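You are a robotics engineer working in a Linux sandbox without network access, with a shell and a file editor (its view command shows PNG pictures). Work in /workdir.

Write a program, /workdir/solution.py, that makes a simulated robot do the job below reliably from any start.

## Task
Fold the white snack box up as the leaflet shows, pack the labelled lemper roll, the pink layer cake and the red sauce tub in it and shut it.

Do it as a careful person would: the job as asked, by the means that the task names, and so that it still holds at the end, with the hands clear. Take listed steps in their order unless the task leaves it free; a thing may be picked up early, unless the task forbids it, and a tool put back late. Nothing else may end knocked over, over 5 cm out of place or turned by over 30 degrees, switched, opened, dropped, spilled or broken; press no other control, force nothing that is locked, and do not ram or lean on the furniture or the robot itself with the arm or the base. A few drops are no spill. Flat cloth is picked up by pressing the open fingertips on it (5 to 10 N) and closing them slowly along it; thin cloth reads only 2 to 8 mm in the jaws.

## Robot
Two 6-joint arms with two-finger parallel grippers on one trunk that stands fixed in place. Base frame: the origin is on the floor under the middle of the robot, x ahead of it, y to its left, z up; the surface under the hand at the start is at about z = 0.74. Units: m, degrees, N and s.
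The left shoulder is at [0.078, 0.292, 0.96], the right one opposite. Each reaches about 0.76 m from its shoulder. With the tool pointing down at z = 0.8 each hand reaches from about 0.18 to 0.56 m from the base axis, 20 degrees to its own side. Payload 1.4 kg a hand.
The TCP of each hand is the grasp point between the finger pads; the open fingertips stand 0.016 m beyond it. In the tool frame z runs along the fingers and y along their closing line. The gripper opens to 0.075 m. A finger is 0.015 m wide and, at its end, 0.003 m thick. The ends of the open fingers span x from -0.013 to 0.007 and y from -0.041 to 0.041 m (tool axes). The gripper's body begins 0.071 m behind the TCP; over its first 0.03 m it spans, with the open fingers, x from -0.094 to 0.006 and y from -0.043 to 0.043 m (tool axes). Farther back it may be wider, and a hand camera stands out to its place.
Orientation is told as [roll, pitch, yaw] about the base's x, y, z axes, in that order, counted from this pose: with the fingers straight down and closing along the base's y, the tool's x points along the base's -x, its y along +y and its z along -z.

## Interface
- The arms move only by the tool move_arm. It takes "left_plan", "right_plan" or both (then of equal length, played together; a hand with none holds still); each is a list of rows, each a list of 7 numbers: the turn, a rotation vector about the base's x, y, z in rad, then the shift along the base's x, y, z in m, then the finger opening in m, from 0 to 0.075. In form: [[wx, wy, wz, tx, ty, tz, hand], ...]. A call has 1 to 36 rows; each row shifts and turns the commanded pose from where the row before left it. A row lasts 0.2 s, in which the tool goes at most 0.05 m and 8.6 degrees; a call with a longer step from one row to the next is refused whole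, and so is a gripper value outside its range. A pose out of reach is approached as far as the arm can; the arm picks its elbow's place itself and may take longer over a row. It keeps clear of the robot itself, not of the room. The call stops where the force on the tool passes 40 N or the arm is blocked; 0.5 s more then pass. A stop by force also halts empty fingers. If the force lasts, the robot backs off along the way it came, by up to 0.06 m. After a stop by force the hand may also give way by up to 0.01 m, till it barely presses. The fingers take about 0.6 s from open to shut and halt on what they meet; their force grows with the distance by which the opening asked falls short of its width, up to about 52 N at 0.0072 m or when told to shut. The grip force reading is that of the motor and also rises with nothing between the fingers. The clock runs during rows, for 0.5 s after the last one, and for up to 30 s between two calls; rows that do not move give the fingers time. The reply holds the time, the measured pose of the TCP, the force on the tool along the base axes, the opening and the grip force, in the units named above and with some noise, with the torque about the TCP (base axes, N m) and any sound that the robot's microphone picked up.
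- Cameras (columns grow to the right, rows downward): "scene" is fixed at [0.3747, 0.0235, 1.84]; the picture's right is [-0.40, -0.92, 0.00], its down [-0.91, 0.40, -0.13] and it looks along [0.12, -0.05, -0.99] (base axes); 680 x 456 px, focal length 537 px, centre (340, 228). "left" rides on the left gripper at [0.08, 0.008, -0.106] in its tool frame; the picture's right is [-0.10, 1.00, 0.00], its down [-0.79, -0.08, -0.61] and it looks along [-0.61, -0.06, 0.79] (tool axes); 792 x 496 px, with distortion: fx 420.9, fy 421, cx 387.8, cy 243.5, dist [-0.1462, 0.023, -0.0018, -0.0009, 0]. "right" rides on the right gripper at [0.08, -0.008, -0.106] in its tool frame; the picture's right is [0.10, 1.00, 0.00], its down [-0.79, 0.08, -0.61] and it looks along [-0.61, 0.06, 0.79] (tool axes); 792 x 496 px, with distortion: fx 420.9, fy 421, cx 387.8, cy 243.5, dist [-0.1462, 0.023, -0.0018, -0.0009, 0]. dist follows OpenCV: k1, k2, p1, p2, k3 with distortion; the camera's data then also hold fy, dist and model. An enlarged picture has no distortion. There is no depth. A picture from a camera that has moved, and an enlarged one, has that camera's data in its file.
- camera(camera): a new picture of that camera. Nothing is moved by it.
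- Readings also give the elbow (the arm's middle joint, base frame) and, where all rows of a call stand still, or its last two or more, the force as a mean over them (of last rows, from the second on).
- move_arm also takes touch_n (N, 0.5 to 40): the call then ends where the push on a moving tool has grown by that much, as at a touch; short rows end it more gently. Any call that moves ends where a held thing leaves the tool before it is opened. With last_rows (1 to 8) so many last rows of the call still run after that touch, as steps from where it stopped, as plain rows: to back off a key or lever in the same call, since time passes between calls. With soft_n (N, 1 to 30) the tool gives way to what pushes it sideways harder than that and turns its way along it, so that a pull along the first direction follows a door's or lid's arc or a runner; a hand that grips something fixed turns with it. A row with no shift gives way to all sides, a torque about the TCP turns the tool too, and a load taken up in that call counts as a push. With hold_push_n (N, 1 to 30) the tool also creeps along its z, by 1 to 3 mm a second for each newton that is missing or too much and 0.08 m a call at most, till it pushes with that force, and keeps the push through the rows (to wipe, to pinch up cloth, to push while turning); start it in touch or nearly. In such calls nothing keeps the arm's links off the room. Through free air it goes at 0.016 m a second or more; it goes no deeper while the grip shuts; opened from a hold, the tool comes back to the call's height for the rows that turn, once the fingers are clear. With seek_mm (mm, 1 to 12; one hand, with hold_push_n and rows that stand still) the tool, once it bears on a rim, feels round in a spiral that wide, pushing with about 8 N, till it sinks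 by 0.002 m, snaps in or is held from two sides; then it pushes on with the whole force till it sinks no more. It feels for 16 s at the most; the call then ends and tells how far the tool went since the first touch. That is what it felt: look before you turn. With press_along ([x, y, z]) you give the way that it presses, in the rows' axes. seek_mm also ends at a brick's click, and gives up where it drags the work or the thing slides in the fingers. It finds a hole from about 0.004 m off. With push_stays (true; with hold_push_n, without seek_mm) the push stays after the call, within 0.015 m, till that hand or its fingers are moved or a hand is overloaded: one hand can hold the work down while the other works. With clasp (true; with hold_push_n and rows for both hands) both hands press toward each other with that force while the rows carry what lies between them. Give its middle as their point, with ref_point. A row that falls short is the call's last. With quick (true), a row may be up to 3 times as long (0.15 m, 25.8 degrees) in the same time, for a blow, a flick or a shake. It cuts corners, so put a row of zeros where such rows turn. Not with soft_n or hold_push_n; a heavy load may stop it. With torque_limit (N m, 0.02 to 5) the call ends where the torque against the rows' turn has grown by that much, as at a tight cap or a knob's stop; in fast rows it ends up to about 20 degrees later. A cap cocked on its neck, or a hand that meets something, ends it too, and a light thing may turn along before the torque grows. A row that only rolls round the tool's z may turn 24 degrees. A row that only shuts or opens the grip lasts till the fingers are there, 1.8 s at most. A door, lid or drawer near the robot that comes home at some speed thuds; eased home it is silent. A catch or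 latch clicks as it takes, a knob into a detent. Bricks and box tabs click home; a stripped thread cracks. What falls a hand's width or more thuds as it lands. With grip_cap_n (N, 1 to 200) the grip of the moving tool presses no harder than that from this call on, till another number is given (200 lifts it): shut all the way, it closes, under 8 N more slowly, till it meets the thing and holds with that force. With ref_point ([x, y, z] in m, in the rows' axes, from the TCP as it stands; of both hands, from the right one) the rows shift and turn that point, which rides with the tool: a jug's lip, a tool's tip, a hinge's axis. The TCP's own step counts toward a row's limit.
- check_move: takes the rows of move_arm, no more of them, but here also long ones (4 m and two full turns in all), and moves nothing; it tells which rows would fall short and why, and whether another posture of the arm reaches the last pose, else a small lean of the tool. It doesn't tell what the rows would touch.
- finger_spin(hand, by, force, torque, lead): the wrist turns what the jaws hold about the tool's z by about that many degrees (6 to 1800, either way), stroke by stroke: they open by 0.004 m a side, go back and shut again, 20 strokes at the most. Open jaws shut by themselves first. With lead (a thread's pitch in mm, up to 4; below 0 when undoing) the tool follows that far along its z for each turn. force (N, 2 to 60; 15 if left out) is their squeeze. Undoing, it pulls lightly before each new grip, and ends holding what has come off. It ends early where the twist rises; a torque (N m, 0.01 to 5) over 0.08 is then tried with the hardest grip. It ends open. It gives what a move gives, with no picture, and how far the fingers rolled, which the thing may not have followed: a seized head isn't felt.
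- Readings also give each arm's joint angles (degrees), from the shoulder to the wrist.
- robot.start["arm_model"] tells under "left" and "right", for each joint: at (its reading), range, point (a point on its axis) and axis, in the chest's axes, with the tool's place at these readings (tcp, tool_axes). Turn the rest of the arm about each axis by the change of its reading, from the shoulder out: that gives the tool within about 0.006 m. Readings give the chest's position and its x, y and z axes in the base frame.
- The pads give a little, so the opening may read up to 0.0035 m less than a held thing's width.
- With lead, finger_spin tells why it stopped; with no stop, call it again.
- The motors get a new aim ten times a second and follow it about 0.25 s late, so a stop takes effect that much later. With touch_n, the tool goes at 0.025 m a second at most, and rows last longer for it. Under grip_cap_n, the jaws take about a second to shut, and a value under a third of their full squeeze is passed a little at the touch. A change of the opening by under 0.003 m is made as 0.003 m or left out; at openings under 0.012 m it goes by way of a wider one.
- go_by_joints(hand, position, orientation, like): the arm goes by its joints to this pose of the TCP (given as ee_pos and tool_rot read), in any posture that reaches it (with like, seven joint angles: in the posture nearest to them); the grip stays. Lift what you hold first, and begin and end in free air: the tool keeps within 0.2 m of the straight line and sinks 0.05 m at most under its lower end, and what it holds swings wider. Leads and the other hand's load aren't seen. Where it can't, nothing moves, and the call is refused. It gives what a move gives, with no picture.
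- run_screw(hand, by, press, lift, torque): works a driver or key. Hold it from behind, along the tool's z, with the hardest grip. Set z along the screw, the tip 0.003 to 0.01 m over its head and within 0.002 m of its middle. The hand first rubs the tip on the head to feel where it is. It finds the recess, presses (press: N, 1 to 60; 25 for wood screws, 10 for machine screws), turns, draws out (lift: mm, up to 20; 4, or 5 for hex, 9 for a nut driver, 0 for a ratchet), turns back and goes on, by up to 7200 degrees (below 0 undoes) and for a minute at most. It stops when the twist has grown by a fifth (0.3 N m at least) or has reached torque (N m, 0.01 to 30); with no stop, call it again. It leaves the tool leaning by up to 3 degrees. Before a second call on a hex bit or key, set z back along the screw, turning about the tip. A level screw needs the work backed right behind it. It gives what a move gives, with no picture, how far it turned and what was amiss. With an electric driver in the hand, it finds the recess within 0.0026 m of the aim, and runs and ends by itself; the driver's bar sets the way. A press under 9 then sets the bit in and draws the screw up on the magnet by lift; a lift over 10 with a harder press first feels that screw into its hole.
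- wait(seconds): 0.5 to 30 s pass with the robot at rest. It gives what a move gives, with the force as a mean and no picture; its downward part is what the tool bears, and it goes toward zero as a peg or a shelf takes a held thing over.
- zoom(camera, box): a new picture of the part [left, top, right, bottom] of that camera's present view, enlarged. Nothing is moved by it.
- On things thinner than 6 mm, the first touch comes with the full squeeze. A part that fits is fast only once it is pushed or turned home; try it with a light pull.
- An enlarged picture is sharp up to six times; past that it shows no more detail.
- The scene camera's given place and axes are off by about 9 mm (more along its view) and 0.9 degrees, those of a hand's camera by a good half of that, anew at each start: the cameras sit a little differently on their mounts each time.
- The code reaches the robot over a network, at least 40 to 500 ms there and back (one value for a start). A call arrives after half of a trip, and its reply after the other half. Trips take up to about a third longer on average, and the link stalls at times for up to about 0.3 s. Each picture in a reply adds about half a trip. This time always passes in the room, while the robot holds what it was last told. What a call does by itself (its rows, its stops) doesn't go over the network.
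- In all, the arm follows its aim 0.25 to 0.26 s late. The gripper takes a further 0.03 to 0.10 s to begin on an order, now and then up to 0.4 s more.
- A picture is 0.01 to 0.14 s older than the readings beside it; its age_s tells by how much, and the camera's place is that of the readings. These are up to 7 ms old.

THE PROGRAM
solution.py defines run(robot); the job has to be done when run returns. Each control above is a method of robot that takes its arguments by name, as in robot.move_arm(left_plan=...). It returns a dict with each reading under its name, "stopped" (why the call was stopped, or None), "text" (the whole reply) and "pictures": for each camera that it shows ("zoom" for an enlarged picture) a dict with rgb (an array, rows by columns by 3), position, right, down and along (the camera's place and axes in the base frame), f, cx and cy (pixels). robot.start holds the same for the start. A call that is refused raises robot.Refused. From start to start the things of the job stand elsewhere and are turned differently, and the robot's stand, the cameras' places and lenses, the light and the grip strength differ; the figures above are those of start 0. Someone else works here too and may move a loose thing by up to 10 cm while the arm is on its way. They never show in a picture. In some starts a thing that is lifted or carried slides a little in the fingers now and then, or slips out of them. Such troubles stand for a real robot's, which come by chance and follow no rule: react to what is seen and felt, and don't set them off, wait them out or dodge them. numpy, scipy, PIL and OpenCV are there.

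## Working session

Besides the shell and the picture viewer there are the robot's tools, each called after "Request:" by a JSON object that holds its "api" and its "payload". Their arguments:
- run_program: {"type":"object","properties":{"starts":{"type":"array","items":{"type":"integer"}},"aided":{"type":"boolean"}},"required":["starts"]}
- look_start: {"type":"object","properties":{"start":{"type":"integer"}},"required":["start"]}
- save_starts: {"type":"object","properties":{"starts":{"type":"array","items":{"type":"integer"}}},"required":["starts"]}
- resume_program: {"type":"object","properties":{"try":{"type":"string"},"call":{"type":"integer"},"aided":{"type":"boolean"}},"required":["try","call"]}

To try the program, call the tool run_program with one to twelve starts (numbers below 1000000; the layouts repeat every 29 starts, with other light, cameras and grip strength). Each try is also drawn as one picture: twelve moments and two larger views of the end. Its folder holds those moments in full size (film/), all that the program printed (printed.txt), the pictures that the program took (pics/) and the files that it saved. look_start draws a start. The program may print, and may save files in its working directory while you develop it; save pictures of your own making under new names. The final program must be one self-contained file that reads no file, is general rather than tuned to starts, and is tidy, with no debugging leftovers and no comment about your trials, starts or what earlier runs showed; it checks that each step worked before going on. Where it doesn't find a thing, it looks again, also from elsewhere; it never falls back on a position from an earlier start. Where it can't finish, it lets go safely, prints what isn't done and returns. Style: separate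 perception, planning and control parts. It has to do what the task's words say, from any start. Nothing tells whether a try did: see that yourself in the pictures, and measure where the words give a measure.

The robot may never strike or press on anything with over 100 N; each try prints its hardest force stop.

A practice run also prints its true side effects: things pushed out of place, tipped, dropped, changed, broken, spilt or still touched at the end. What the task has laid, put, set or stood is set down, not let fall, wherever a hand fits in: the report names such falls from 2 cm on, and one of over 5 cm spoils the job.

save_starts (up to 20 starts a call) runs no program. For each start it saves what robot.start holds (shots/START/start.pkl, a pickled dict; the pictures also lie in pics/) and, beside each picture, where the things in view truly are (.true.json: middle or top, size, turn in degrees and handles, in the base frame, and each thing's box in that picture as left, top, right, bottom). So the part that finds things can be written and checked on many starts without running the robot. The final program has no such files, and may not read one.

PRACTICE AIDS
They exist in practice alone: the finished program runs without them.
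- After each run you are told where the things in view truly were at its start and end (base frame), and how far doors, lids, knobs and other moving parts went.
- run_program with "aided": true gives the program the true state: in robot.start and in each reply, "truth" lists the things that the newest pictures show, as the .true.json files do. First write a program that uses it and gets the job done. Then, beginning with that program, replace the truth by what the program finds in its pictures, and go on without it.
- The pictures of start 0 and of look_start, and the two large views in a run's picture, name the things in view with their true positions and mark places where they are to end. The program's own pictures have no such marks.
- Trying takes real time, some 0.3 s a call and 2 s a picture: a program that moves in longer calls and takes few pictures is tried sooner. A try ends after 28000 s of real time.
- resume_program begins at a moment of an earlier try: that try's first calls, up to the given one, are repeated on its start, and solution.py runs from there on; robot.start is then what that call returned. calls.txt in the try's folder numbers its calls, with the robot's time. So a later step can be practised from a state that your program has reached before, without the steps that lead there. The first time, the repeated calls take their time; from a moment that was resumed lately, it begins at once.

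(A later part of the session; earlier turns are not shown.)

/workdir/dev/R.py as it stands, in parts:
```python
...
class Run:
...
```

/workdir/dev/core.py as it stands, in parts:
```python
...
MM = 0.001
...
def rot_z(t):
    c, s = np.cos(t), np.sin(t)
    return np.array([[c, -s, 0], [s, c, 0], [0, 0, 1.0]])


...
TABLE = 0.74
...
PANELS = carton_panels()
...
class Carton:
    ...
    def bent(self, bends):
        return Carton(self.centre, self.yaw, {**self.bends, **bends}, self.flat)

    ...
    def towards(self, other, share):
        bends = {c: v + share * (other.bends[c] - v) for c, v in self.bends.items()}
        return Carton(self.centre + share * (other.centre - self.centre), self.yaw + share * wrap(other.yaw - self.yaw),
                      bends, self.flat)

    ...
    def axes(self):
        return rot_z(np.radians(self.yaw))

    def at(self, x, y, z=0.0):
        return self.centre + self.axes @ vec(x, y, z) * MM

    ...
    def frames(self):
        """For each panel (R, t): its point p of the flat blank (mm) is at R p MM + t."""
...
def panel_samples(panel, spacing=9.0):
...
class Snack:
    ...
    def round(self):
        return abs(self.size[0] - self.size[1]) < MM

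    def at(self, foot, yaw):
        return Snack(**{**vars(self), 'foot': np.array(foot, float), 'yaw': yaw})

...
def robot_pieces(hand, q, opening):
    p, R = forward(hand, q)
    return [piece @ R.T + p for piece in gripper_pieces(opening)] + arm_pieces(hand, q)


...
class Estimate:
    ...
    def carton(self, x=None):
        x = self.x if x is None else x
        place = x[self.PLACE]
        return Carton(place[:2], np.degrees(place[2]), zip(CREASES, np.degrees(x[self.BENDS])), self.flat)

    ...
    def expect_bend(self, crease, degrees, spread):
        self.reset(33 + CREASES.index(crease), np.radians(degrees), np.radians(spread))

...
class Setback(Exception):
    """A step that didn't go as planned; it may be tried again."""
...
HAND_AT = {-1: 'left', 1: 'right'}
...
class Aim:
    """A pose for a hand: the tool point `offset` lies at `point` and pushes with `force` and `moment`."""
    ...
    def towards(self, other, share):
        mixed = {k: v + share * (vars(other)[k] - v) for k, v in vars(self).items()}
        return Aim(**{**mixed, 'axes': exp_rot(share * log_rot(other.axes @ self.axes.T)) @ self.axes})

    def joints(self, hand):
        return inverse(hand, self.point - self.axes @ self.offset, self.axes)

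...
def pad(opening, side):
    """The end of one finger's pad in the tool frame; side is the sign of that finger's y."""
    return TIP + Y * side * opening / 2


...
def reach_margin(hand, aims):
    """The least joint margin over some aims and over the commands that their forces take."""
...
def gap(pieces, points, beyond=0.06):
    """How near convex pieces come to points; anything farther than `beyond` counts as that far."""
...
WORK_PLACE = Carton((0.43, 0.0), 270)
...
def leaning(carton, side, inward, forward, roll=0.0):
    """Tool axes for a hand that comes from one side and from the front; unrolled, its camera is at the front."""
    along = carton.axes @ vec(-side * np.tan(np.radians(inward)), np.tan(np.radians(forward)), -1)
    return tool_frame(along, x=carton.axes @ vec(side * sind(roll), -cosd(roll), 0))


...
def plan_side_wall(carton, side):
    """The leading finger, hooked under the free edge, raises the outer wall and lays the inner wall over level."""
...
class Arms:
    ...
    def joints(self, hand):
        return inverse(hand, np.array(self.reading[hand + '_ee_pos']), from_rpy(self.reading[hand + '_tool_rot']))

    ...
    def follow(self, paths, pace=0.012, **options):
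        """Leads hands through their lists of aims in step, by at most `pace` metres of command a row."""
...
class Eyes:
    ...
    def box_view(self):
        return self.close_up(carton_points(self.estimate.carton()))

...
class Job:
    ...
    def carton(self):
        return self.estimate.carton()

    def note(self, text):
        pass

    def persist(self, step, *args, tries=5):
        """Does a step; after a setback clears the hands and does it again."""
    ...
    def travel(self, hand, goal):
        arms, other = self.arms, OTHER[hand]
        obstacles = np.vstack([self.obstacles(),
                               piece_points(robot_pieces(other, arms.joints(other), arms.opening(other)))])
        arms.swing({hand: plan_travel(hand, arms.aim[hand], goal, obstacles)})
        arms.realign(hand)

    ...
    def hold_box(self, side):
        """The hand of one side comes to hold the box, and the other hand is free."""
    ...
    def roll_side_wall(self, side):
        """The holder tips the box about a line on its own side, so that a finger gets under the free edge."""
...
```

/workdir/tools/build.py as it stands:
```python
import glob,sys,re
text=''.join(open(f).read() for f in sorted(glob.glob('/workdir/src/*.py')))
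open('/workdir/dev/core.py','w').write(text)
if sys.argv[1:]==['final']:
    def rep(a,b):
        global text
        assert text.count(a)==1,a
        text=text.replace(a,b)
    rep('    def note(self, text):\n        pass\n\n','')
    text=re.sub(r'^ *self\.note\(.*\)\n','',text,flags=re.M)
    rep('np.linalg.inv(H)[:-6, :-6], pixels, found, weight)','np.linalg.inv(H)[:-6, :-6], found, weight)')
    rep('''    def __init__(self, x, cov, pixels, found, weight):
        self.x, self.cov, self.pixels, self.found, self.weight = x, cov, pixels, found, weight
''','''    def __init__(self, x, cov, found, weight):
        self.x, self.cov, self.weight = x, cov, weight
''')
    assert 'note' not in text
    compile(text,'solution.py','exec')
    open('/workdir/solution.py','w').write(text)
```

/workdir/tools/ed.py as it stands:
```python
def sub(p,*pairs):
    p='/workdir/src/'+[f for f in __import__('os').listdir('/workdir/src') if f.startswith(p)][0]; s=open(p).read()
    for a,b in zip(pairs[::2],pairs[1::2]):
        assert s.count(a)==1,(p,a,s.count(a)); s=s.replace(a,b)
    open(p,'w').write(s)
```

```bash
cd /workdir && grep -h -A3 "laid over" runs/105_start178/log.txt runs/105_start97/log.txt runs/105_start179/log.txt runs/115_start114/log.txt | cut -c1-200; ls runs/118_start178/pics | tail -12; sed -n 1,140p src/b_model.py
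```

```text
#197 laid over lag 0 l(-52,-61,38)F(1,0,-10)o2 r(40,0,73)F(1,0,-4)o72 box d(-10,-8,2) | front=89.7 back=79.0 be+=91.0 o+=86.2 r+=73.2 i+=21.1 o-=0.7
#198 tucked l(-52,-60,38)F(1,0,-10)o2 r(84,25,17)F(1,2,1)o25 box d(-12,-6,3) | back=80.3 be+=89.4 o+=89.2 r+=55.8 i+=107.9
#200 shut 35 l(-52,-60,38)F(1,0,-10)o2 r(91,26,17)F(1,2,0)o8 box d(-12,-5,3) | back=81.8 fe+=89.9 o+=90.4 r+=57.6 i+=121.8
#203 press l(-52,-59,38)F(1,0,-10)o2 r(91,-37,65)F(1,2,-27)o13 box d(-12,-5,3) | back=83.2 o+=89.6 r+=77.5 i+=101.8
--
#215 laid over lag -2 l(-43,1,71)F(-0,0,-3)o72 r(99,-38,66)F(-0,0,-8)o9 box d(0,1,0) | o+=90.3 o-=81.1 r-=88.2 i-=11.7
#216 tucked l(-78,36,24)F(-1,-0,2)o23 r(100,-37,66)F(-0,0,-8)o9 box d(1,2,-1) | back=87.9 fe-=89.5 be-=89.5 o-=89.2 r-=92.3 i-=70.9
#217 shut 25 l(-84,37,26)F(-1,0,0)o9 r(100,-37,66)F(-1,0,-8)o9 box d(1,3,-1) | o-=90.0 r-=69.8 i-=110.2
  NOTE 220 heard: click, click
--
#260 laid over lag -0 l(-55,-65,33)F(0,-0,-8)o2 r(41,-2,73)F(0,1,-4)o72 box d(-16,-13,2) | front=89.0 be+=90.2 o+=85.7 r+=75.1 i+=19.7 o-=0.7
  NOTE 261 stopped in row 11 (right hand): the held thing left the tool; the commanded pose is now the measured one
#262 tucked l(-56,-64,32)F(0,-1,-8)o2 r(87,28,17)F(1,1,1)o14 box d(-18,-10,3) | back=82.0 fe+=89.6 o+=89.8 r+=62.9 i+=111.1
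#263 shut 25 l(-56,-64,32)F(0,-1,-8)o2 r(90,28,17)F(1,1,1)o8 box d(-17,-10,3) | r+=64.0 i+=115.8
--
#279 laid over lag -3 l(-45,2,70)F(-0,-0,-3)o72 r(102,-33,66)F(-0,-0,-7)o9 box d(-1,0,0) | be-=88.5 o-=79.9 r-=91.3 i-=11.4
#280 tucked l(-74,36,25)F(-2,-0,1)o24 r(103,-33,66)F(-0,-0,-7)o9 box d(-1,1,-1) | be-=89.5 o-=89.1 r-=94.2 i-=68.4
#282 shut 35 l(-80,36,26)F(-2,0,0)o9 r(103,-33,66)F(-0,-0,-7)o9 box d(-1,1,-1) | o-=90.0 r-=70.3 i-=109.8
  NOTE 285 heard: click, click
--
#199 laid over lag 2 l(-40,2,75)F(-0,0,-4)o72 r(52,-63,36)F(-1,0,-10)o2 box d(1,0,0) | front=90.0 back=78.9 o+=0.6 be-=88.2 o-=84.9 r-=73.4 i-=20.5
#200 tucked l(-86,29,19)F(-0,1,1)o18 r(52,-61,36)F(-1,0,-10)o2 box d(2,3,-1) | back=80.4 fe-=89.5 be-=89.5 o-=89.6 r-=56.2 i-=113.1
#201 shut 25 l(-90,30,19)F(-0,1,0)o8 r(52,-61,37)F(-1,0,-10)o2 box d(2,3,-1) | back=81.4 o-=90.4 r-=58.3 i-=121.2
#204 press l(-90,-35,66)F(-1,1,-26)o12 r(52,-61,36)F(-1,0,-10)o2 box d(2,3,-1) | back=82.9 r-=69.2 i-=107.9
--
#216 laid over lag -2 l(-102,-36,67)F(1,0,-8)o9 r(43,0,71)F(0,0,-3)o72 box d(-14,9,3) | o+=81.1 r+=89.4 i+=11.5
#217 tucked l(-102,-36,66)F(1,0,-8)o9 r(76,32,23)F(1,1,1)o23 box d(-14,10,3) | fe+=89.5 be+=89.5 o+=89.2 r+=91.8 i+=71.5
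#218 shut 25 l(-102,-36,66)F(0,-0,-8)o9 r(82,34,24)F(2,1,-0)o10 box d(-15,11,3) | o+=89.9 r+=69.3 i+=109.6
  NOTE 221 heard: click, click
--
#193 laid over lag -1 l(-54,-60,35)F(1,-0,-9)o2 r(40,-1,72)F(1,0,-3)o72 box d(-11,-1,2) | front=88.7 be+=89.9 o+=86.0 r+=76.9 i+=19.5 o-=0.7
#194 tucked l(-54,-59,35)F(1,-0,-9)o2 r(87,28,18)F(0,0,1)o15 box d(-13,1,3) | back=81.9 fe+=89.5 o+=89.6 r+=67.7 i+=106.0
#195 shut 25 l(-54,-59,35)F(1,-0,-8)o2 r(90,29,17)F(1,0,1)o9 box d(-13,1,3) | r+=68.4 i+=111.6
#198 press l(-54,-59,35)F(1,-0,-8)o2 r(86,-37,66)F(2,2,-26)o12 box d(-13,1,3) | back=83.1 r+=69.8 i+=106.7
--
#210 laid over lag -5 l(-44,-1,69)F(-1,-0,-2)o72 r(98,-38,67)F(0,0,-8)o9 box d(-1,4,1) | o+=90.2 o-=81.1 r-=91.1 i-=11.5
#212 tucked l(-81,33,21)F(-1,-0,2)o17 r(98,-38,67)F(0,0,-8)o9 box d(0,7,-0) | fe-=89.6 be-=89.6 o-=89.8 r-=74.2 i-=96.8
#213 shut 25 l(-86,35,21)F(-1,-0,2)o9 r(98,-38,67)F(0,0,-8)o9 box d(1,7,-1) | r-=69.9 i-=110.2
  NOTE 216 heard: click, click
267_zoom.json
267_zoom.png
269_zoom.json
269_zoom.png
271_zoom.json
271_zoom.png
273_zoom.json
273_zoom.png
275_zoom.json
275_zoom.png
277_zoom.json
277_zoom.png


# ----------------------------------------------------------------------------
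# The carton. Its frame: x to the right wall, y to the lid, z up from the table; lengths in mm.
# ----------------------------------------------------------------------------
TABLE = 0.74
HALF_CARD = 1.5


class Panel:
    """One face of the blank: its crease (a point and the direction away from it) and its cut edges."""

    def __init__(self, parent, crease, away, *cuts):
        self.parent = parent
        self.crease = vec(*crease, HALF_CARD)
        self.away = vec(*away, 0)
        self.axis = np.cross(self.away, Z)
        self.cuts = [np.array(c, float) for c in cuts]
        corners = np.vstack(self.cuts).astype(np.float32)
        self.hull = cv2.convexHull(corners, clockwise=False)[:, 0].astype(float)

    def mirrored(self, sx, sy, parent):
        flip = vec(sx, sy)
        cuts = [(c * flip)[::int(sx * sy)] for c in self.cuts]
        return Panel(parent, self.crease[:2] * flip, self.away[:2] * flip, *cuts)


def arc(cx, cy, r, a0, a1, n):
    return [(cx + r * cosd(a), cy + r * sind(a)) for a in np.linspace(a0, a1, n)]


def carton_panels():
    """All panels, parents first. Cut edges run with the card on their left."""
    slots = [[(x - 2.6, y - 13.1), (x - 2.6, y + 13.1), (x + 2.6, y + 13.1), (x + 2.6, y - 13.1), (x - 2.6, y - 13.1)]
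             for x in (-91.3, 91.3) for y in (-32.2, 32.2)]
    corners = [[(98.2 * sx, 61.5 * sy)] for sx in (-1, 1) for sy in (-1, 1)]
    P = {'base': Panel(None, (0, 0), (0, 1), *slots, *corners)}
    P['front'] = Panel('base', (0, -61.5), (0, -1), [(-95, -126), (-11, -126)], arc(0, -126, 11, 180, 0, 7),
                       [(11, -126), (95, -126)], [(95, -61.5)], [(-95, -61.5)])
    P['back'] = Panel('base', (0, 61.5), (0, 1), [(95, 126.5), (87, 126.5)], [(-87, 126.5), (-95, 126.5)],
                      [(95, 61.5)], [(-95, 61.5)])
    P['lid'] = Panel('back', (0, 126.5), (0, 1), [(87, 126.5)], [(-87, 126.5)], [(87, 239.4), (87, 246), (82, 246)],
                     [(-82, 246), (-87, 246), (-87, 239.4)])
    P['flap'] = Panel('lid', (0, 246), (0, 1), [(82, 246)] + arc(60, 282.5, 22, 0, 90, 5)
                      + arc(-60, 282.5, 22, 90, 180, 5) + [(-82, 246)])
    ear = Panel(None, (95, 0), (1, 0),
                [(95, 64.8), (147.8, 64.8), (151.7, 68.8), (151.7, 108.3), (127, 122), (95, 124)])
    outer = Panel(None, (98.2, 0), (1, 0), [(98.2, -62.9), (163.3, -62.9), (163.3, -58.6)],
                  [(163.3, 58.6), (163.3, 62.9), (98.2, 62.9)])
    rim = Panel(None, (163.3, 0), (1, 0), [(163.3, -58.6), (170, -58.6)], [(170, 58.6), (163.3, 58.6)])
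    tab = [(232, 20.3), (235, 22.3), (235, 42.3), (232, 44.5)]
    inner = Panel(None, (170, 0), (1, 0), [(170, -58.6), (232, -55.7)] + [(x, -y) for x, y in tab[::-1]] + tab
                  + [(232, 55.7), (170, 58.6)])
    wing = Panel(None, (87, 0), (1, 0), [(87, 129.2), (95.3, 130.6), (104.7, 134.6), (114.3, 141.6), (124, 151.7),
                                         (133, 163.2), (142.3, 179.6), (142.3, 219.4), (87, 239.4)])
    for s in (1, -1):
        P['front ear', s] = ear.mirrored(s, -1, 'front')
        P['back ear', s] = ear.mirrored(s, 1, 'back')
        P['outer', s] = outer.mirrored(s, 1, 'base')
        P['rim', s] = rim.mirrored(s, 1, ('outer', s))
        P['inner', s] = inner.mirrored(s, 1, ('rim', s))
        P['wing', s] = wing.mirrored(s, 1, 'lid')
    return P


PANELS = carton_panels()
NAMES = list(PANELS)
CREASES = NAMES[1:]


def creases_above(name):
    return [] if name == 'base' else creases_above(PANELS[name].parent) + [name]


MOVED_BY = np.array([[c in creases_above(n) for c in CREASES] for n in NAMES], float)


class Carton:
    """Where the carton lies, how far each crease is bent (degrees) and which panel is flat on the table."""

    def __init__(self, centre, yaw, bends=None, flat='base'):
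        self.centre = vec(centre[0], centre[1], TABLE)
        self.yaw, self.flat = yaw, flat
        self.bends = dict.fromkeys(CREASES, 0.0) if bends is None else dict(bends)

    def bent(self, bends):
        return Carton(self.centre, self.yaw, {**self.bends, **bends}, self.flat)

    def lying_on(self, flat):
        return Carton(self.centre, self.yaw, self.bends, flat)

    def towards(self, other, share):
        bends = {c: v + share * (other.bends[c] - v) for c, v in self.bends.items()}
        return Carton(self.centre + share * (other.centre - self.centre), self.yaw + share * wrap(other.yaw - self.yaw),
                      bends, self.flat)

    def near(self, other, shift, twist):
        return np.linalg.norm(self.centre - other.centre) < shift and abs(wrap(self.yaw - other.yaw)) < twist

    @property
    def axes(self):
        return rot_z(np.radians(self.yaw))

    def at(self, x, y, z=0.0):
        return self.centre + self.axes @ vec(x, y, z) * MM

    def local(self, p):
        return (p - self.centre) @ self.axes / MM

    def frames(self):
        """For each panel (R, t): its point p of the flat blank (mm) is at R p MM + t."""
        F = {'base': (self.axes, self.centre)}
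        for name in CREASES:
            panel = PANELS[name]
            R, t = F[panel.parent]
            fold = turn(panel.axis, self.bends[name])
            F[name] = (R @ fold, t + R @ (panel.crease - fold @ panel.crease) * MM)
        tip, origin = self.axes @ F[self.flat][0].T, F[self.flat][1]
        return {name: (tip @ R, self.centre + tip @ (t - origin)) for name, (R, t) in F.items()}

    def on(self, name, x, y, z=HALF_CARD):
        R, t = self.frames()[name]
        return R @ vec(x, y, z) * MM + t

    def normal(self, name):
        """The direction in which a panel's inner face looks."""
        return self.frames()[name][0][:, 2]

    def pieces(self):
        """The corners of each panel."""
        return [prism(PANELS[name].hull, 0, 2 * HALF_CARD) * MM @ R.T + t for name, (R, t) in self.frames().items()]


def panel_samples(panel, spacing=9.0):
    rim = [a + (b - a) * t for a, b in zip(panel.hull, np.roll(panel.hull, -1, 0))
           for t in np.arange(0, 1, min(1, spacing / 2 / np.linalg.norm(b - a)))]
    low, high = panel.hull.min(0), panel.hull.max(0)
    grid = [(x, y) for x in np.arange(low[0], high[0], 2 * spacing) for y in np.arange(low[1], high[1], 2 * spacing)
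            if cv2.pointPolygonTest(panel.hull.astype(np.float32), (x, y), False) > 0]
    flat = np.array(rim + grid)
```

```bash
cd /workdir && grep -h "MARK [78] " runs/115_start{178,97,179,114}/log.txt && cat > /tmp/exp_tuck2.py <<'EOF'
import sys,os; sys.path.insert(0,'/workdir/dev')
from R import *
import core
S=os.getcwd().split('start')[-1]
exec(open('/tmp/variant.py').read())
def run(robot):
    with open('log.txt','w',buffering=1) as f, contextlib.redirect_stdout(f):
        R=Run(robot,'115_start%s/%d'%(S,MARK)); J=R.J
        if variant: core.plan_tuck=variant
        old=core.plan_tuck; state={'late':False}
        def plan(c,s): state['late']=True; return old(c,s)
        core.plan_tuck=plan
        rows=J.arms.rows
        def late_rows(hand,way):
            r=rows(hand,way)
            if state['late'] and DELAY:
                state['late']=False
                o=[x[6] for x in r]; still=[max(map(abs,x[:6]))<1e-6 for x in r]
                print('rows',[(round(v*1e3),'s' if s else '') for v,s in zip(o,still)])
                for k in range(len(r)-1):
                    if not still[k]:
                        j=k
                        for _ in range(DELAY):
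                            if j>0 and not still[j]: j-=1
                        r[k][6]=o[j]
            return r
        J.arms.rows=late_rows
        try: J.roll_side_wall(-J.bench.side if MARK==8 else J.bench.side)
        except Setback as e: print('SETBACK',e)
    print(''.join(l[:150].rstrip()+'\n' for l in open('log.txt') if not l.startswith(('[','  NOTE')) and 'tilted' not in l and ' press ' not in l))
EOF
cat > /tmp/variant.py <<'EOF'
MARK=8; DELAY=2
def variant(carton, side):
    inward = -side * carton.axes[:, 0]
    stations = ((84, 5, 55, 31, 0.072, 4, 0.3), (84, 5, 55, 31, 0.056, 4, 0.3), (75, 12, 45, 35, 0.054, 4, 1.2), (75, 22, 34, 40, 0.051, 2.5, 1.2),
                (75, 36, 25, 44, 0.048, 1.5, 1.2), (86, 38, 25, 44, 0.028, 0.5, 1.2), (93, 38, 25, 44, 0.016, 0, 0.8))
    return [Aim(carton.at(side * x, y, z), leaning(carton, side, 0, lean), opening, force=push * inward - press * Z)
            for x, y, z, lean, opening, press, push in stations]
EOF
cp /tmp/exp_tuck2.py solution.py
```

```text
[60s 0.83 w246]MARK 7 call 198 t=375
MARK 8 call 214 t=413
[62s 0.68 w134]MARK 7 call 261 t=434
MARK 8 call 278 t=470
[58s 0.84 w330]MARK 7 call 191 t=372
MARK 8 call 208 t=411
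[61s 0.81 w329]MARK 7 call 187 t=358
MARK 8 call 203 t=394
```

Request:
{"api": "resume_program", "payload": {"try": "runs/115_start178", "call": 214, "aided": true}}

```text
start 178: the program ran to its end; ended at 453 s after 17 calls; force stops 1, the hardest at 40 N; side effects: sb box right side is still touched; sb box right inner is still touched; sb box left side is still touched; sb box left inner is still touched; sb box right roll is still touched; sb box left roll is still touched; picture: runs/119_start178/film.png
truly, at the start (base frame, m): white snack box middle [0.437, -0.146, 0.741], turned -152.0 degrees; labelled lemper roll middle [0.506, 0.13, 0.757], turned 96.0 degrees; white snack box inside top [0.439, -0.149, 0.743], turned -152.0 degrees; pink layer cake middle [0.65, 0.2, 0.751], turned -111.0 degrees; red sauce tub middle [0.35, -0.476, 0.753], turned -108.0 degrees; white snack box right wall top middle [0.29, -0.223, 0.741], turned to 0.0 degrees (shut 90.0, open 0.0); white snack box right inner wall middle [0.259, -0.24, 0.741], turned to 0.0 degrees (shut 90.0, open 0.0); white snack box right outer wall middle [0.321, -0.207, 0.741], turned to 0.0 degrees (shut 90.0, open 0.0); white snack box right back ear middle [0.372, -0.285, 0.741], turned to 0.0 degrees (shut 90.0, open 0.0); white snack box right front ear middle [0.286, -0.121, 0.741], turned to -0.0 degrees (shut 90.0, open 0.0); white snack box right lid wing middle [0.426, -0.363, 0.741], turned to 0.0 degrees (shut 90.0, open 0.0); white snack box back wall middle [0.481, -0.229, 0.741], turned to -0.0 degrees (shut 90.0, open 0.0); white snack box front wall middle [0.394, -0.063, 0.741], turned to 0.0 degrees (shut 90.0, open 0.0); white snack box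 lid middle [0.524, -0.311, 0.741], turned to -0.0 degrees (shut 90.0, open 0.0); white snack box tuck flap middle [0.566, -0.389, 0.741], turned to -0.0 degrees (shut 90.0, open 0.0); white snack box left back ear middle [0.589, -0.171, 0.741], turned to 0.0 degrees (shut 90.0, open 0.0)
truly, at the end (base frame, m): white snack box middle [0.439, 0.009, 0.741], turned -88.0 degrees; labelled lemper roll middle [0.552, 0.341, 0.757], turned -176.0 degrees; white snack box inside top [0.443, 0.009, 0.743], turned -88.0 degrees; pink layer cake middle [0.556, 0.436, 0.751], turned -135.0 degrees; red sauce tub middle [0.35, -0.476, 0.753], turned -108.0 degrees; white snack box left outer wall middle [0.436, 0.107, 0.774], turned to 89.6 degrees (shut 90.0, open 0.0); white snack box left inner wall middle [0.436, 0.101, 0.774], turned to 90.2 degrees (shut 90.0, open 0.0); white snack box right outer wall middle [0.442, -0.089, 0.774], turned to 89.7 degrees (shut 90.0, open 0.0); white snack box right inner wall middle [0.442, -0.083, 0.774], turned to 89.6 degrees (shut 90.0, open 0.0); white snack box right back ear middle [0.476, -0.085, 0.773], turned to 89.6 degrees (shut 90.0, open 0.0); white snack box left back ear middle [0.47, 0.105, 0.773], turned to 89.5 degrees (shut 90.0, open 0.0); white snack box left wall top middle [0.436, 0.104, 0.807], turned to 90.3 degrees (shut 90.0, open 0.0); white snack box right wall top middle [0.442, -0.086, 0.806], turned to 90.8 degrees (shut 90.0, open 0.0); white snack box left front ear middle [0.401, 0.103, 0.773], turned to 89.5 degrees (shut 90.0, open 0.0); white snack box right front ear middle [0.408, -0.087, 0.773], turned to 89.6 degrees (shut 90.0, open 0.0); white snack box back wall middle [0.501, 0.011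, 0.774], turned to 89.0 degrees (shut 90.0, open 0.0)
truly, parts that move: white snack box right wall top turns from 90 (shut) to 0 (open) degrees: 0 at the start, 0 to 90.9 on the way, 90.8 at the end; white snack box right inner wall turns from 90 (shut) to 0 (open) degrees: 0 at the start, 0 to 89.6 on the way, 89.6 at the end; white snack box right outer wall turns from 90 (shut) to 0 (open) degrees: 0 at the start, 0 to 90.3 on the way, 89.7 at the end; white snack box right back ear turns from 90 (shut) to 0 (open) degrees: 0 at the start, 0 to 89.9 on the way, 89.6 at the end; white snack box right front ear turns from 90 (shut) to 0 (open) degrees: -0 at the start, -0 to 89.9 on the way, 89.6 at the end; white snack box right lid wing turns from 90 (shut) to 0 (open) degrees: 0 at the start, 0 to 1.4 on the way, 1.4 at the end; white snack box back wall turns from 90 (shut) to 0 (open) degrees: -0 at the start, -0 to 89 on the way, 89 at the end; white snack box front wall turns from 90 (shut) to 0 (open) degrees: 0 at the start, 0 to 89.2 on the way, 89.2 at the end
#221 laid over lag -3 l(-43,0,70)F(-0,-0,-3)o72 r(99,-37,66)F(0,-0,-7)o9 box d(-1,-1,-1) | o-=81.7 r-=88.7 i-=11.6
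rows [(72, ''), (72, ''), (56, 's'), (55, ''), (54, ''), (52, ''), (51, ''), (50, ''), (48, ''), (28, ''), (16, '')]
#222 tucked l(-75,37,26)F(-2,-0,1)o33 r(99,-37,66)F(-0,-0,-7)o9 box d(0,-0,-1) | fe-=89.5 o-=88.9 r-=98.1 i-=54.1
#224 shut 35 l(-85,38,27)F(-1,1,-0)o9 r(99,-37,66)F(-0,-0,-7)o9 box d(0,-0,-2) | o-=90.0 r-=70.2 i-=109.9
#231 clicks 2 l(-91,-32,67)F(-1,1,-8)o9 r(97,-37,66)F(0,-0,-7)o9 box d(-3,-1,-1) | r-=90.3
```

```bash
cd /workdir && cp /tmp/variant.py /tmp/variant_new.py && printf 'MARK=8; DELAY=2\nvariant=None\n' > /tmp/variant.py
```

```text
(no output)
```

Request:
{"api": "resume_program", "payload": {"try": "runs/115_start178", "call": 214, "aided": true}}

```text
start 178: the program ran to its end; ended at 462 s after 23 calls; force stops 0; side effects: sb box is still touched; sb box right side is still touched; sb box right inner is still touched; sb box left side is still touched; sb box left roll is still touched; sb box right roll is still touched; picture: runs/120_start178/film.png
truly, at the start (base frame, m): white snack box middle [0.437, -0.146, 0.741], turned -152.0 degrees; labelled lemper roll middle [0.506, 0.13, 0.757], turned 96.0 degrees; white snack box inside top [0.439, -0.149, 0.743], turned -152.0 degrees; pink layer cake middle [0.65, 0.2, 0.751], turned -111.0 degrees; red sauce tub middle [0.35, -0.476, 0.753], turned -108.0 degrees; white snack box right wall top middle [0.29, -0.223, 0.741], turned to 0.0 degrees (shut 90.0, open 0.0); white snack box right inner wall middle [0.259, -0.24, 0.741], turned to 0.0 degrees (shut 90.0, open 0.0); white snack box right outer wall middle [0.321, -0.207, 0.741], turned to 0.0 degrees (shut 90.0, open 0.0); white snack box right back ear middle [0.372, -0.285,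 0.741], turned to 0.0 degrees (shut 90.0, open 0.0); white snack box right front ear middle [0.286, -0.121, 0.741], turned to -0.0 degrees (shut 90.0, open 0.0); white snack box right lid wing middle [0.426, -0.363, 0.741], turned to 0.0 degrees (shut 90.0, open 0.0); white snack box back wall middle [0.481, -0.229, 0.741], turned to -0.0 degrees (shut 90.0, open 0.0); white snack box front wall middle [0.394, -0.063, 0.741], turned to 0.0 degrees (shut 90.0, open 0.0); white snack box lid middle [0.524, -0.311, 0.741], turned to -0.0 degrees (shut 90.0, open 0.0); white snack box tuck flap middle [0.566, -0.389, 0.741], turned to -0.0 degrees (shut 90.0, open 0.0); white snack box left back ear middle [0.589, -0.171, 0.741], turned to 0.0 degrees (shut 90.0, open 0.0)
truly, at the end (base frame, m): white snack box middle [0.44, 0.005, 0.742], turned -89.0 degrees; labelled lemper roll middle [0.552, 0.341, 0.757], turned -176.0 degrees; white snack box inside top [0.444, 0.006, 0.743], turned -89.0 degrees; pink layer cake middle [0.556, 0.436, 0.751], turned -135.0 degrees; red sauce tub middle [0.35, -0.476, 0.753], turned -108.0 degrees; white snack box left outer wall middle [0.437, 0.128, 0.764], turned to 43.0 degrees (shut 90.0, open 0.0); white snack box right outer wall middle [0.442, -0.093, 0.774], turned to 90.3 degrees (shut 90.0, open 0.0); white snack box right inner wall middle [0.442, -0.086, 0.774], turned to 89.6 degrees (shut 90.0, open 0.0); white snack box right back ear middle [0.477, -0.089, 0.774], turned to 89.8 degrees (shut 90.0, open 0.0); white snack box left wall top middle [0.437, 0.151, 0.789], turned to 52.6 degrees (shut 90.0, open 0.0); white snack box left inner wall middle [0.437, 0.12, 0.803], turned to 66.4 degrees (shut 90.0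, open 0.0); white snack box right wall top middle [0.442, -0.089, 0.807], turned to 90.8 degrees (shut 90.0, open 0.0); white snack box left front ear middle [0.404, 0.099, 0.773], turned to 90.2 degrees (shut 90.0, open 0.0); white snack box left back ear middle [0.473, 0.101, 0.774], turned to 89.9 degrees (shut 90.0, open 0.0); white snack box right front ear middle [0.408, -0.09, 0.773], turned to 89.8 degrees (shut 90.0, open 0.0); white snack box back wall middle [0.503, 0.007, 0.774], turned to 87.8 degrees (shut 90.0, open 0.0)
truly, parts that move: white snack box right wall top turns from 90 (shut) to 0 (open) degrees: 0 at the start, 0 to 90.8 on the way, 90.8 at the end; white snack box right inner wall turns from 90 (shut) to 0 (open) degrees: 0 at the start, 0 to 89.6 on the way, 89.6 at the end; white snack box right outer wall turns from 90 (shut) to 0 (open) degrees: 0 at the start, 0 to 90.3 on the way, 90.3 at the end; white snack box right back ear turns from 90 (shut) to 0 (open) degrees: 0 at the start, 0 to 89.9 on the way, 89.8 at the end; white snack box right front ear turns from 90 (shut) to 0 (open) degrees: -0 at the start, -0 to 89.9 on the way, 89.8 at the end; white snack box right lid wing turns from 90 (shut) to 0 (open) degrees: 0 at the start, 0 to 1.4 on the way, 1.4 at the end; white snack box back wall turns from 90 (shut) to 0 (open) degrees: -0 at the start, -0 to 87.8 on the way, 87.8 at the end; white snack box front wall turns from 90 (shut) to 0 (open) degrees: 0 at the start, 0 to 89.2 on the way, 89.2 at the end
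#221 laid over lag -3 l(-43,0,70)F(-0,-0,-2)o72 r(99,-37,66)F(-0,-0,-7)o9 box d(-1,-2,-1) | o-=82.4 r-=89.0 i-=11.6
rows [(72, ''), (72, ''), (64, ''), (56, ''), (54, ''), (52, ''), (51, ''), (50, ''), (28, ''), (16, '')]
#223 tucked l(-96,22,16)F(1,4,-2)o61 r(100,-38,66)F(-0,-0,-7)o9 box d(0,-0,-2) | fe-=90.2 o-=56.2 r-=61.6 i-=44.7
#226 shut 50 l(-102,21,14)F(1,4,-2)o57 r(99,-38,66)F(-0,-0,-8)o9 box d(0,-0,-2) | o-=50.5 r-=41.3 i-=70.1
SETBACK the tabs of a side wall did not click home
```

```bash
cd /workdir && cat > /tmp/p1.py <<'EOF'
import sys; sys.path.insert(0,'/workdir/tools')
from ed import sub
sub('b','''    @property
    def axes(self):
        return rot_z(np.radians(self.yaw))
''','''    def walled(self, side):
        """Whether a side wall is finished."""
        return self.bends['outer', side] > 75

    @property
    def axes(self):
        return rot_z(np.radians(self.yaw))
''')
sub('d','''    if carton.bends['inner', side] < 45:
''','''    if not carton.walled(side):
''')
sub('d','''def plan_tuck(carton, side):
    """One finger takes the inner wall down while the other keeps the outer wall upright."""
    inward = -side * carton.axes[:, 0]
    stations = ((84, 5, 55, 31, 0.072, 4, 1.2), (75, 12, 45, 35, 0.056, 4, 1.2), (75, 22, 34, 40, 0.052, 2.5, 1.2),
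                (75, 36, 25, 44, 0.05, 1.5, 1.2), (86, 38, 25, 44, 0.028, 0.5, 1.2), (93, 38, 25, 44, 0.016, 0, 0.8))
''','''def plan_regaining(carton, side):
    """A wall that has sprung back stays curled: the lower finger rights it, and the upper one comes down on it."""
    aims, inward = [], -side * carton.axes[:, 0]
    stations = ((205, 22, 55, 10, 0.072, 0, 0), (150, 22, 55, 10, 0.072, 1, 0), (120, 28, 52, 14, 0.072, 3, 0),
                (101, 40, 45, 20, 0.072, 4.5, 0), (101, 48, 22, 28, 0.062, 3.5, 2), (101, 52, 0, 31, 0.055, 2, 4))
    for x, z, lean, forward, opening, push, press in stations:
        axes = leaning(carton, side, lean, forward)
        lower = pad(opening, -np.sign(axes[:, 1] @ inward))
        aims.append(Aim(carton.at(side * x, 5, z), axes, opening, lower, push * inward - press * Z))
    return aims


def plan_tuck(carton, side):
    """One finger takes the inner wall down while the other keeps the outer wall upright. The fingers close before
    they move inward, or the inner one would slip over the free edge."""
    inward = -side * carton.axes[:, 0]
    stations = ((84, 5, 55, 31, 0.072, 4, 0.3), (84, 5, 55, 31, 0.056, 4, 0.3), (75, 12, 45, 35, 0.054, 4, 1.2),
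                (75, 22, 34, 40, 0.051, 2.5, 1.2), (75, 36, 25, 44, 0.048, 1.5, 1.2),
                (86, 38, 25, 44, 0.028, 0.5, 1.2), (93, 38, 25, 44, 0.016, 0, 0.8))
''')
sub('g','''max(self.carton.bends['inner', side] for side in HAND_AT) < 45:''','''not any(map(self.carton.walled, HAND_AT)):''')
sub('g','''if self.carton.bends['inner', side] > 45 and not''','''if self.carton.walled(side) and not''')
sub('g','''    def roll_side_wall(self, side):
        """The holder tips the box about a line on its own side, so that a finger gets under the free edge."""
        self.hold_box(-side)
        hand, holder, arms, carton = HAND_AT[side], HAND_AT[-side], self.arms, self.carton
        pivot = 98 if carton.bends['inner', -side] > 45 else 150
''','''    def lay_wall_over(self, side):
        """The holder tips the box about a line on its own side, so that a finger gets under the free edge."""
        hand, holder, arms, carton = HAND_AT[side], HAND_AT[-side], self.arms, self.carton
        pivot = 98 if carton.walled(-side) else 150
''')
sub('g','''        arms.follow({hand: plan_tuck(carton, side)})
        self.note('tucked')
        heard = arms.clicks
''','''
    def tuck_wall(self, side):
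        """Leaves a side wall doubled between the shut fingers."""
        hand, arms, aims = HAND_AT[side], self.arms, plan_tuck(self.carton, side)
        if self.carton.bends['rim', side] < 25:
            self.lay_wall_over(side)
        else:
            way, aims = plan_regaining(self.carton, side), aims[2:]
            self.travel(hand, way[0])
            self.work(hand, way[1:])
            self.note('regained')
        for crease in ('outer', 'rim', 'inner'):
            self.estimate.expect_bend((crease, side), 50, 8)
        arms.follow({hand: aims})
        self.note('tucked')
        if arms.opening(hand) > 0.045:
            raise Setback('a side wall has jammed between the fingers')
''')
sub('g','''            raise Setback('a side wall is not between the fingers')
''','''            raise Setback('a side wall is not between the fingers')

    def roll_side_wall(self, side):
        self.hold_box(-side)
        hand, arms, carton, heard = HAND_AT[side], self.arms, self.carton, self.arms.clicks
        self.tuck_wall(side)
''')
EOF
python3 /tmp/p1.py && python3 tools/build.py && grep -n "'inner'" src/*.py | cut -c1-160; grep -n "def expect_bend" -A14 src/c_vision.py
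cat > /tmp/exp_tuck3.py <<'EOF'
import sys,os; sys.path.insert(0,'/workdir/dev')
from R import *
import core
S=os.getcwd().split('start')[-1]
exec(open('/tmp/variant.py').read())
def old_tuck(carton, side):
    inward = -side * carton.axes[:, 0]
    return [Aim(carton.at(side * x, y, z), leaning(carton, side, 0, lean), opening, force=push * inward - press * Z)
            for x, y, z, lean, opening, press, push in BAD]
def run(robot):
    with open('log.txt','w',buffering=1) as f, contextlib.redirect_stdout(f):
        R=Run(robot,'115_start%s/%d'%(S,MARK)); J=R.J
        good=core.plan_tuck; state={'n':0}
        def plan(c,s):
            state['n']+=1
            return old_tuck(c,s) if state['n']==1 else good(c,s)
        core.plan_tuck=plan
        regain=core.plan_regaining
        work=J.work
        def slow(hand,aims,**k):
            if state['n']<2 or not SLOW: return work(hand,aims,**k)
            for a in aims: work(hand,[a],**k); J.eyes.box_view(); R.note('step')
        J.work=slow
        try: J.persist(J.roll_side_wall,-J.bench.side if MARK==8 else J.bench.side,tries=3)
        except Setback as e: print('SETBACK',e)
    print(''.join(l[:170].rstrip()+'\n' for l in open('log.txt') if not l.startswith(('  NOTE','Trying','!!')) and 'tilted' not in l and ' press ' not in l))
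EOF
cat > /tmp/variant.py <<'EOF'
MARK=8; SLOW=True
BAD=((84, 5, 55, 31, 0.072, 4, 1.2), (75, 12, 45, 35, 0.072, 4, 1.2), (75, 22, 34, 40, 0.056, 2.5, 1.2),
                (75, 36, 25, 44, 0.05, 1.5, 1.2), (86, 38, 25, 44, 0.028, 0.5, 1.2), (93, 38, 25, 44, 0.016, 0, 0.8))
EOF
cp /tmp/exp_tuck3.py solution.py
```

```text
src/b_model.py:61:        P['inner', s] = inner.mirrored(s, 1, ('rim', s))
src/d_plan.py:343:    aims, inner = [], ('inner', side)
src/g_job.py:525:        for crease in ('outer', 'rim', 'inner'):
src/g_job.py:554:        for crease in ('outer', 'rim', 'inner', 'front ear', 'back ear'):
220:    def expect_bend(self, crease, degrees, spread):
221-        self.reset(33 + CREASES.index(crease), np.radians(degrees), np.radians(spread))
222-
223-    def doubt_bends(self, creases, spread):
224-        for crease in creases:
225-            i = 33 + CREASES.index(crease)
226-            self.cov[i, i] += np.radians(spread) ** 2
227-
228-    def mount_spread(self, hand):
229-        return np.sqrt(np.diag(self.cov)[self.MOUNT[hand]][:3].mean())
230-
231-    def joint_error(self, hand, q, x=None):
232-        return (self.x if x is None else x)[self.OFFSETS[hand]] + JOINT_GIVE * gravity_torques(hand, q)
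233-
234-    def aim_view(self, view, x=None):
```

Request:
{"api": "resume_program", "payload": {"try": "runs/115_start178", "call": 214, "aided": true}}

```text
start 178: the program ran to its end; ended at 475 s after 32 calls; force stops 0; side effects: sb box right side is still touched; sb box right inner is still touched; sb box left side is still touched; sb box left inner is still touched; sb box right roll is still touched; picture: runs/121_start178/film.png
truly, at the start (base frame, m): white snack box middle [0.437, -0.146, 0.741], turned -152.0 degrees; labelled lemper roll middle [0.506, 0.13, 0.757], turned 96.0 degrees; white snack box inside top [0.439, -0.149, 0.743], turned -152.0 degrees; pink layer cake middle [0.65, 0.2, 0.751], turned -111.0 degrees; red sauce tub middle [0.35, -0.476, 0.753], turned -108.0 degrees; white snack box right wall top middle [0.29, -0.223, 0.741], turned to 0.0 degrees (shut 90.0, open 0.0); white snack box right inner wall middle [0.259, -0.24, 0.741], turned to 0.0 degrees (shut 90.0, open 0.0); white snack box right outer wall middle [0.321, -0.207, 0.741], turned to 0.0 degrees (shut 90.0, open 0.0); white snack box right back ear middle [0.372, -0.285, 0.741], turned to 0.0 degrees (shut 90.0, open 0.0); white snack box right front ear middle [0.286, -0.121, 0.741], turned to -0.0 degrees (shut 90.0, open 0.0); white snack box right lid wing middle [0.426, -0.363, 0.741], turned to 0.0 degrees (shut 90.0, open 0.0); white snack box back wall middle [0.481, -0.229, 0.741], turned to -0.0 degrees (shut 90.0, open 0.0); white snack box front wall middle [0.394, -0.063, 0.741], turned to 0.0 degrees (shut 90.0, open 0.0); white snack box lid middle [0.524, -0.311, 0.741], turned to -0.0 degrees (shut 90.0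, open 0.0); white snack box tuck flap middle [0.566, -0.389, 0.741], turned to -0.0 degrees (shut 90.0, open 0.0); white snack box left back ear middle [0.589, -0.171, 0.741], turned to 0.0 degrees (shut 90.0, open 0.0)
truly, at the end (base frame, m): white snack box middle [0.445, -0.002, 0.741], turned -91.0 degrees; labelled lemper roll middle [0.552, 0.341, 0.757], turned -176.0 degrees; white snack box inside top [0.449, -0.002, 0.743], turned -91.0 degrees; pink layer cake middle [0.556, 0.436, 0.751], turned -135.0 degrees; red sauce tub middle [0.35, -0.476, 0.753], turned -108.0 degrees; white snack box left outer wall middle [0.446, 0.096, 0.774], turned to 89.7 degrees (shut 90.0, open 0.0); white snack box left inner wall middle [0.446, 0.09, 0.774], turned to 88.7 degrees (shut 90.0, open 0.0); white snack box right outer wall middle [0.444, -0.1, 0.774], turned to 90.3 degrees (shut 90.0, open 0.0); white snack box right inner wall middle [0.444, -0.094, 0.774], turned to 88.4 degrees (shut 90.0, open 0.0); white snack box right back ear middle [0.479, -0.097, 0.773], turned to 89.9 degrees (shut 90.0, open 0.0); white snack box left back ear middle [0.481, 0.093, 0.773], turned to 89.5 degrees (shut 90.0, open 0.0); white snack box right wall top middle [0.444, -0.096, 0.806], turned to 92.1 degrees (shut 90.0, open 0.0); white snack box left front ear middle [0.412, 0.094, 0.773], turned to 89.6 degrees (shut 90.0, open 0.0); white snack box right front ear middle [0.41, -0.097, 0.773], turned to 89.9 degrees (shut 90.0, open 0.0); white snack box back wall middle [0.508, -0.003, 0.774], turned to 88.7 degrees (shut 90.0, open 0.0); white snack box right lid wing middle [0.508, -0.114, 0.867], turned to 1.4 degrees (shut 90.0, open 0.0)
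truly, parts that move: white snack box right wall top turns from 90 (shut) to 0 (open) degrees: 0 at the start, 0 to 92.6 on the way, 92.1 at the end; white snack box right inner wall turns from 90 (shut) to 0 (open) degrees: 0 at the start, 0 to 89.6 on the way, 88.4 at the end; white snack box right outer wall turns from 90 (shut) to 0 (open) degrees: 0 at the start, 0 to 90.4 on the way, 90.3 at the end; white snack box right back ear turns from 90 (shut) to 0 (open) degrees: 0 at the start, 0 to 90 on the way, 89.9 at the end; white snack box right front ear turns from 90 (shut) to 0 (open) degrees: -0 at the start, -0 to 90 on the way, 89.9 at the end; white snack box right lid wing turns from 90 (shut) to 0 (open) degrees: 0 at the start, 0 to 1.4 on the way, 1.4 at the end; white snack box back wall turns from 90 (shut) to 0 (open) degrees: -0 at the start, -0 to 88.7 on the way, 88.7 at the end; white snack box front wall turns from 90 (shut) to 0 (open) degrees: 0 at the start, 0 to 89.2 on the way, 89.2 at the end
[1s 0.79 w239]#216 looked l(-87,-68,94)F(-0,-0,1)o21 r(94,-40,66)F(1,1,-8)o9 box d(-9,-8,1) |
#221 laid over lag -3 l(-42,0,70)F(-1,-0,-2)o72 r(101,-37,67)F(-0,-0,-8)o9 box d(0,-2,-1) | o-=82.4 r-=88.5 i-=11.6
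#223 tucked l(-97,19,15)F(1,5,-3)o60 r(100,-37,66)F(-0,-0,-8)o9 box d(0,-1,-2) | fe-=89.2 o-=54.8 r-=57.3 i-=50.2
#223 setback: a side wall has jammed between the fingers l(-97,19,15)F(1,5,-3)o60 r(100,-37,66)F(-0,-0,-8)o9 box d(0,-1,-2) |
[2s 0.76 w335]#226 looked r(92,-41,66)F(-0,0,-8)o9 box d(-9,-8,1) | o-=45.1? r-=46.1? i-=23.0?
#229 step l(-145,4,23)F(-1,-0,0)o74 r(92,-41,67)F(-0,0,-8)o9 box d(-9,-8,1) | o-=61.8 r-=54.0 i-=23.9
#231 step l(-127,13,33)F(6,0,-3)o74 r(95,-40,66)F(-1,-0,-8)o9 box d(-5,-2,-2) tilt2 | r+=91.5 i+=88.9 o-=68.9 r-=56.2 i-=24.9 w-=7.4
#233 step l(-108,18,46)F(7,0,-3)o74 r(99,-38,66)F(-1,-1,-7)o10 box d(1,6,-6) tilt4 | r+=92.6 i+=87.9 o-=69.7 r-=59.6 i-=27.0 w-=20.8
#235 step l(-91,3,46)F(1,-1,0)o61 r(99,-39,66)F(-2,-0,-8)o9 box d(0,-1,-2) | fe-=91.6 be-=91.6 o-=90.4 r-=63.7 i-=29.0
#237 step l(-91,0,46)F(0,-0,-2)o55 r(98,-39,66)F(-2,-1,-8)o9 box d(-1,-2,-1) | be-=90.7 r-=81.3? i-=35.9
#237 regained l(-91,0,46)F(0,-0,-2)o55 r(98,-39,66)F(-2,-1,-8)o9 box d(-1,-2,-1) |
#238 tucked l(-79,35,23)F(-1,-0,2)o23 r(98,-39,66)F(-2,-1,-8)o9 box d(-1,-2,-2) | fe-=89.5 be-=89.5 o-=89.4 i-=71.9 w-=4.9
#240 shut 35 l(-86,36,24)F(-1,0,1)o9 r(98,-39,66)F(-2,-1,-7)o9 box d(-1,-1,-2) | i-=109.7
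#246 clicks 2 l(-88,-33,67)F(-1,1,-8)o9 r(98,-39,66)F(-1,-1,-7)o9 box d(-1,-2,-2) | i-=88.7
```

```bash
cd /workdir && cat > /tmp/t.py <<'EOF'
import sys; sys.path.insert(0,'/workdir/dev')
from core import *
C=WORK_PLACE.bent({'front':88,'back':88,('front ear',1):90,('front ear',-1):90,('back ear',1):90,('back ear',-1):90})
def pts(side):
    out=[]
    for n in (('wing',side),'lid'):
        R,t=C.frames()[n]; out.append(np.array([[*p[:2],1.5] for p in panel_samples(PANELS[n],4)])*MM@R.T+t)
    return np.vstack(out)
def show(aims,side):
    h=HAND_AT[side]; res=[]
    for a,b in zip(aims,aims[1:]):
        for s in (0,0.5):
            m=a.towards(b,s); q=m.joints(h); P=robot_pieces(h,q,m.opening)
            res.append('%.0f/%.0f/%.0f'%(gap(P,pts(side))*1e3,(np.vstack(P)[:,2].min()-TABLE)*1e3,reach_margin(h,[m])))
    print(side,' '.join(res))
for side in (1,-1):
    show(plan_side_wall(C,side)+plan_tuck(C,side)[:1],side); show(plan_regaining(C,side),side)
    for F in ((25,25,30,33,33,31),(30,35,40,40,36,31),(35,40,45,45,38,31)):
        aims, inward = [], -side * C.axes[:, 0]
        stations = ((205, 22, 55, 10, 0.072, 0, 0), (150, 22, 55, 10, 0.072, 1, 0), (120, 28, 52, 14, 0.072, 3, 0),
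                (101, 40, 45, 20, 0.072, 4.5, 0), (101, 48, 22, 28, 0.062, 3.5, 2), (101, 52, 0, 31, 0.055, 2, 4))
        for (x, z, lean, forward, opening, push, press),f in zip(stations,F):
            axes = leaning(C, side, lean, f)
            lower = pad(opening, -np.sign(axes[:, 1] @ inward))
            aims.append(Aim(C.at(side * x, 5, z), axes, opening, lower, push * inward - press * Z))
        show(aims,side)
EOF
python3 /tmp/t.py
```

```text
1 60/8/38 60/21/38 60/33/38 60/49/40 60/66/43 60/82/49 60/99/56 60/106/58 60/114/59 60/113/60 60/112/63 60/100/64 60/90/65 60/79/64 60/70/64 60/61/63
1 60/20/33 60/20/33 60/20/33 60/23/35 60/26/37 60/31/42 60/37/47 60/41/57 60/45/57 60/47/61
1 60/19/34 60/19/35 60/19/36 60/22/39 60/25/43 60/30/48 60/36/48 60/40/49 60/44/52 60/46/58
1 60/19/34 60/19/37 60/18/40 60/21/44 60/24/42 60/30/42 60/36/42 60/40/45 60/44/49 60/46/57
1 60/18/35 60/18/38 60/18/42 60/21/40 60/24/38 60/30/37 60/35/38 60/39/42 60/44/47 60/46/56
-1 60/8/38 60/21/38 60/33/38 60/49/40 60/66/43 60/82/49 60/99/56 60/106/58 60/114/59 60/113/60 60/112/63 60/100/64 60/90/65 60/79/64 60/70/64 60/61/63
-1 60/20/33 60/20/33 60/20/33 60/23/35 60/26/37 60/31/42 60/37/47 60/41/57 60/45/57 60/47/61
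-1 60/19/34 60/19/35 60/19/36 60/22/39 60/25/43 60/30/48 60/36/48 60/40/49 60/44/52 60/46/58
-1 60/19/34 60/19/37 60/18/40 60/21/44 60/24/42 60/30/42 60/36/42 60/40/45 60/44/49 60/46/57
-1 60/18/35 60/18/38 60/18/42 60/21/40 60/24/38 60/30/37 60/35/38 60/39/42 60/44/47 60/46/56
```

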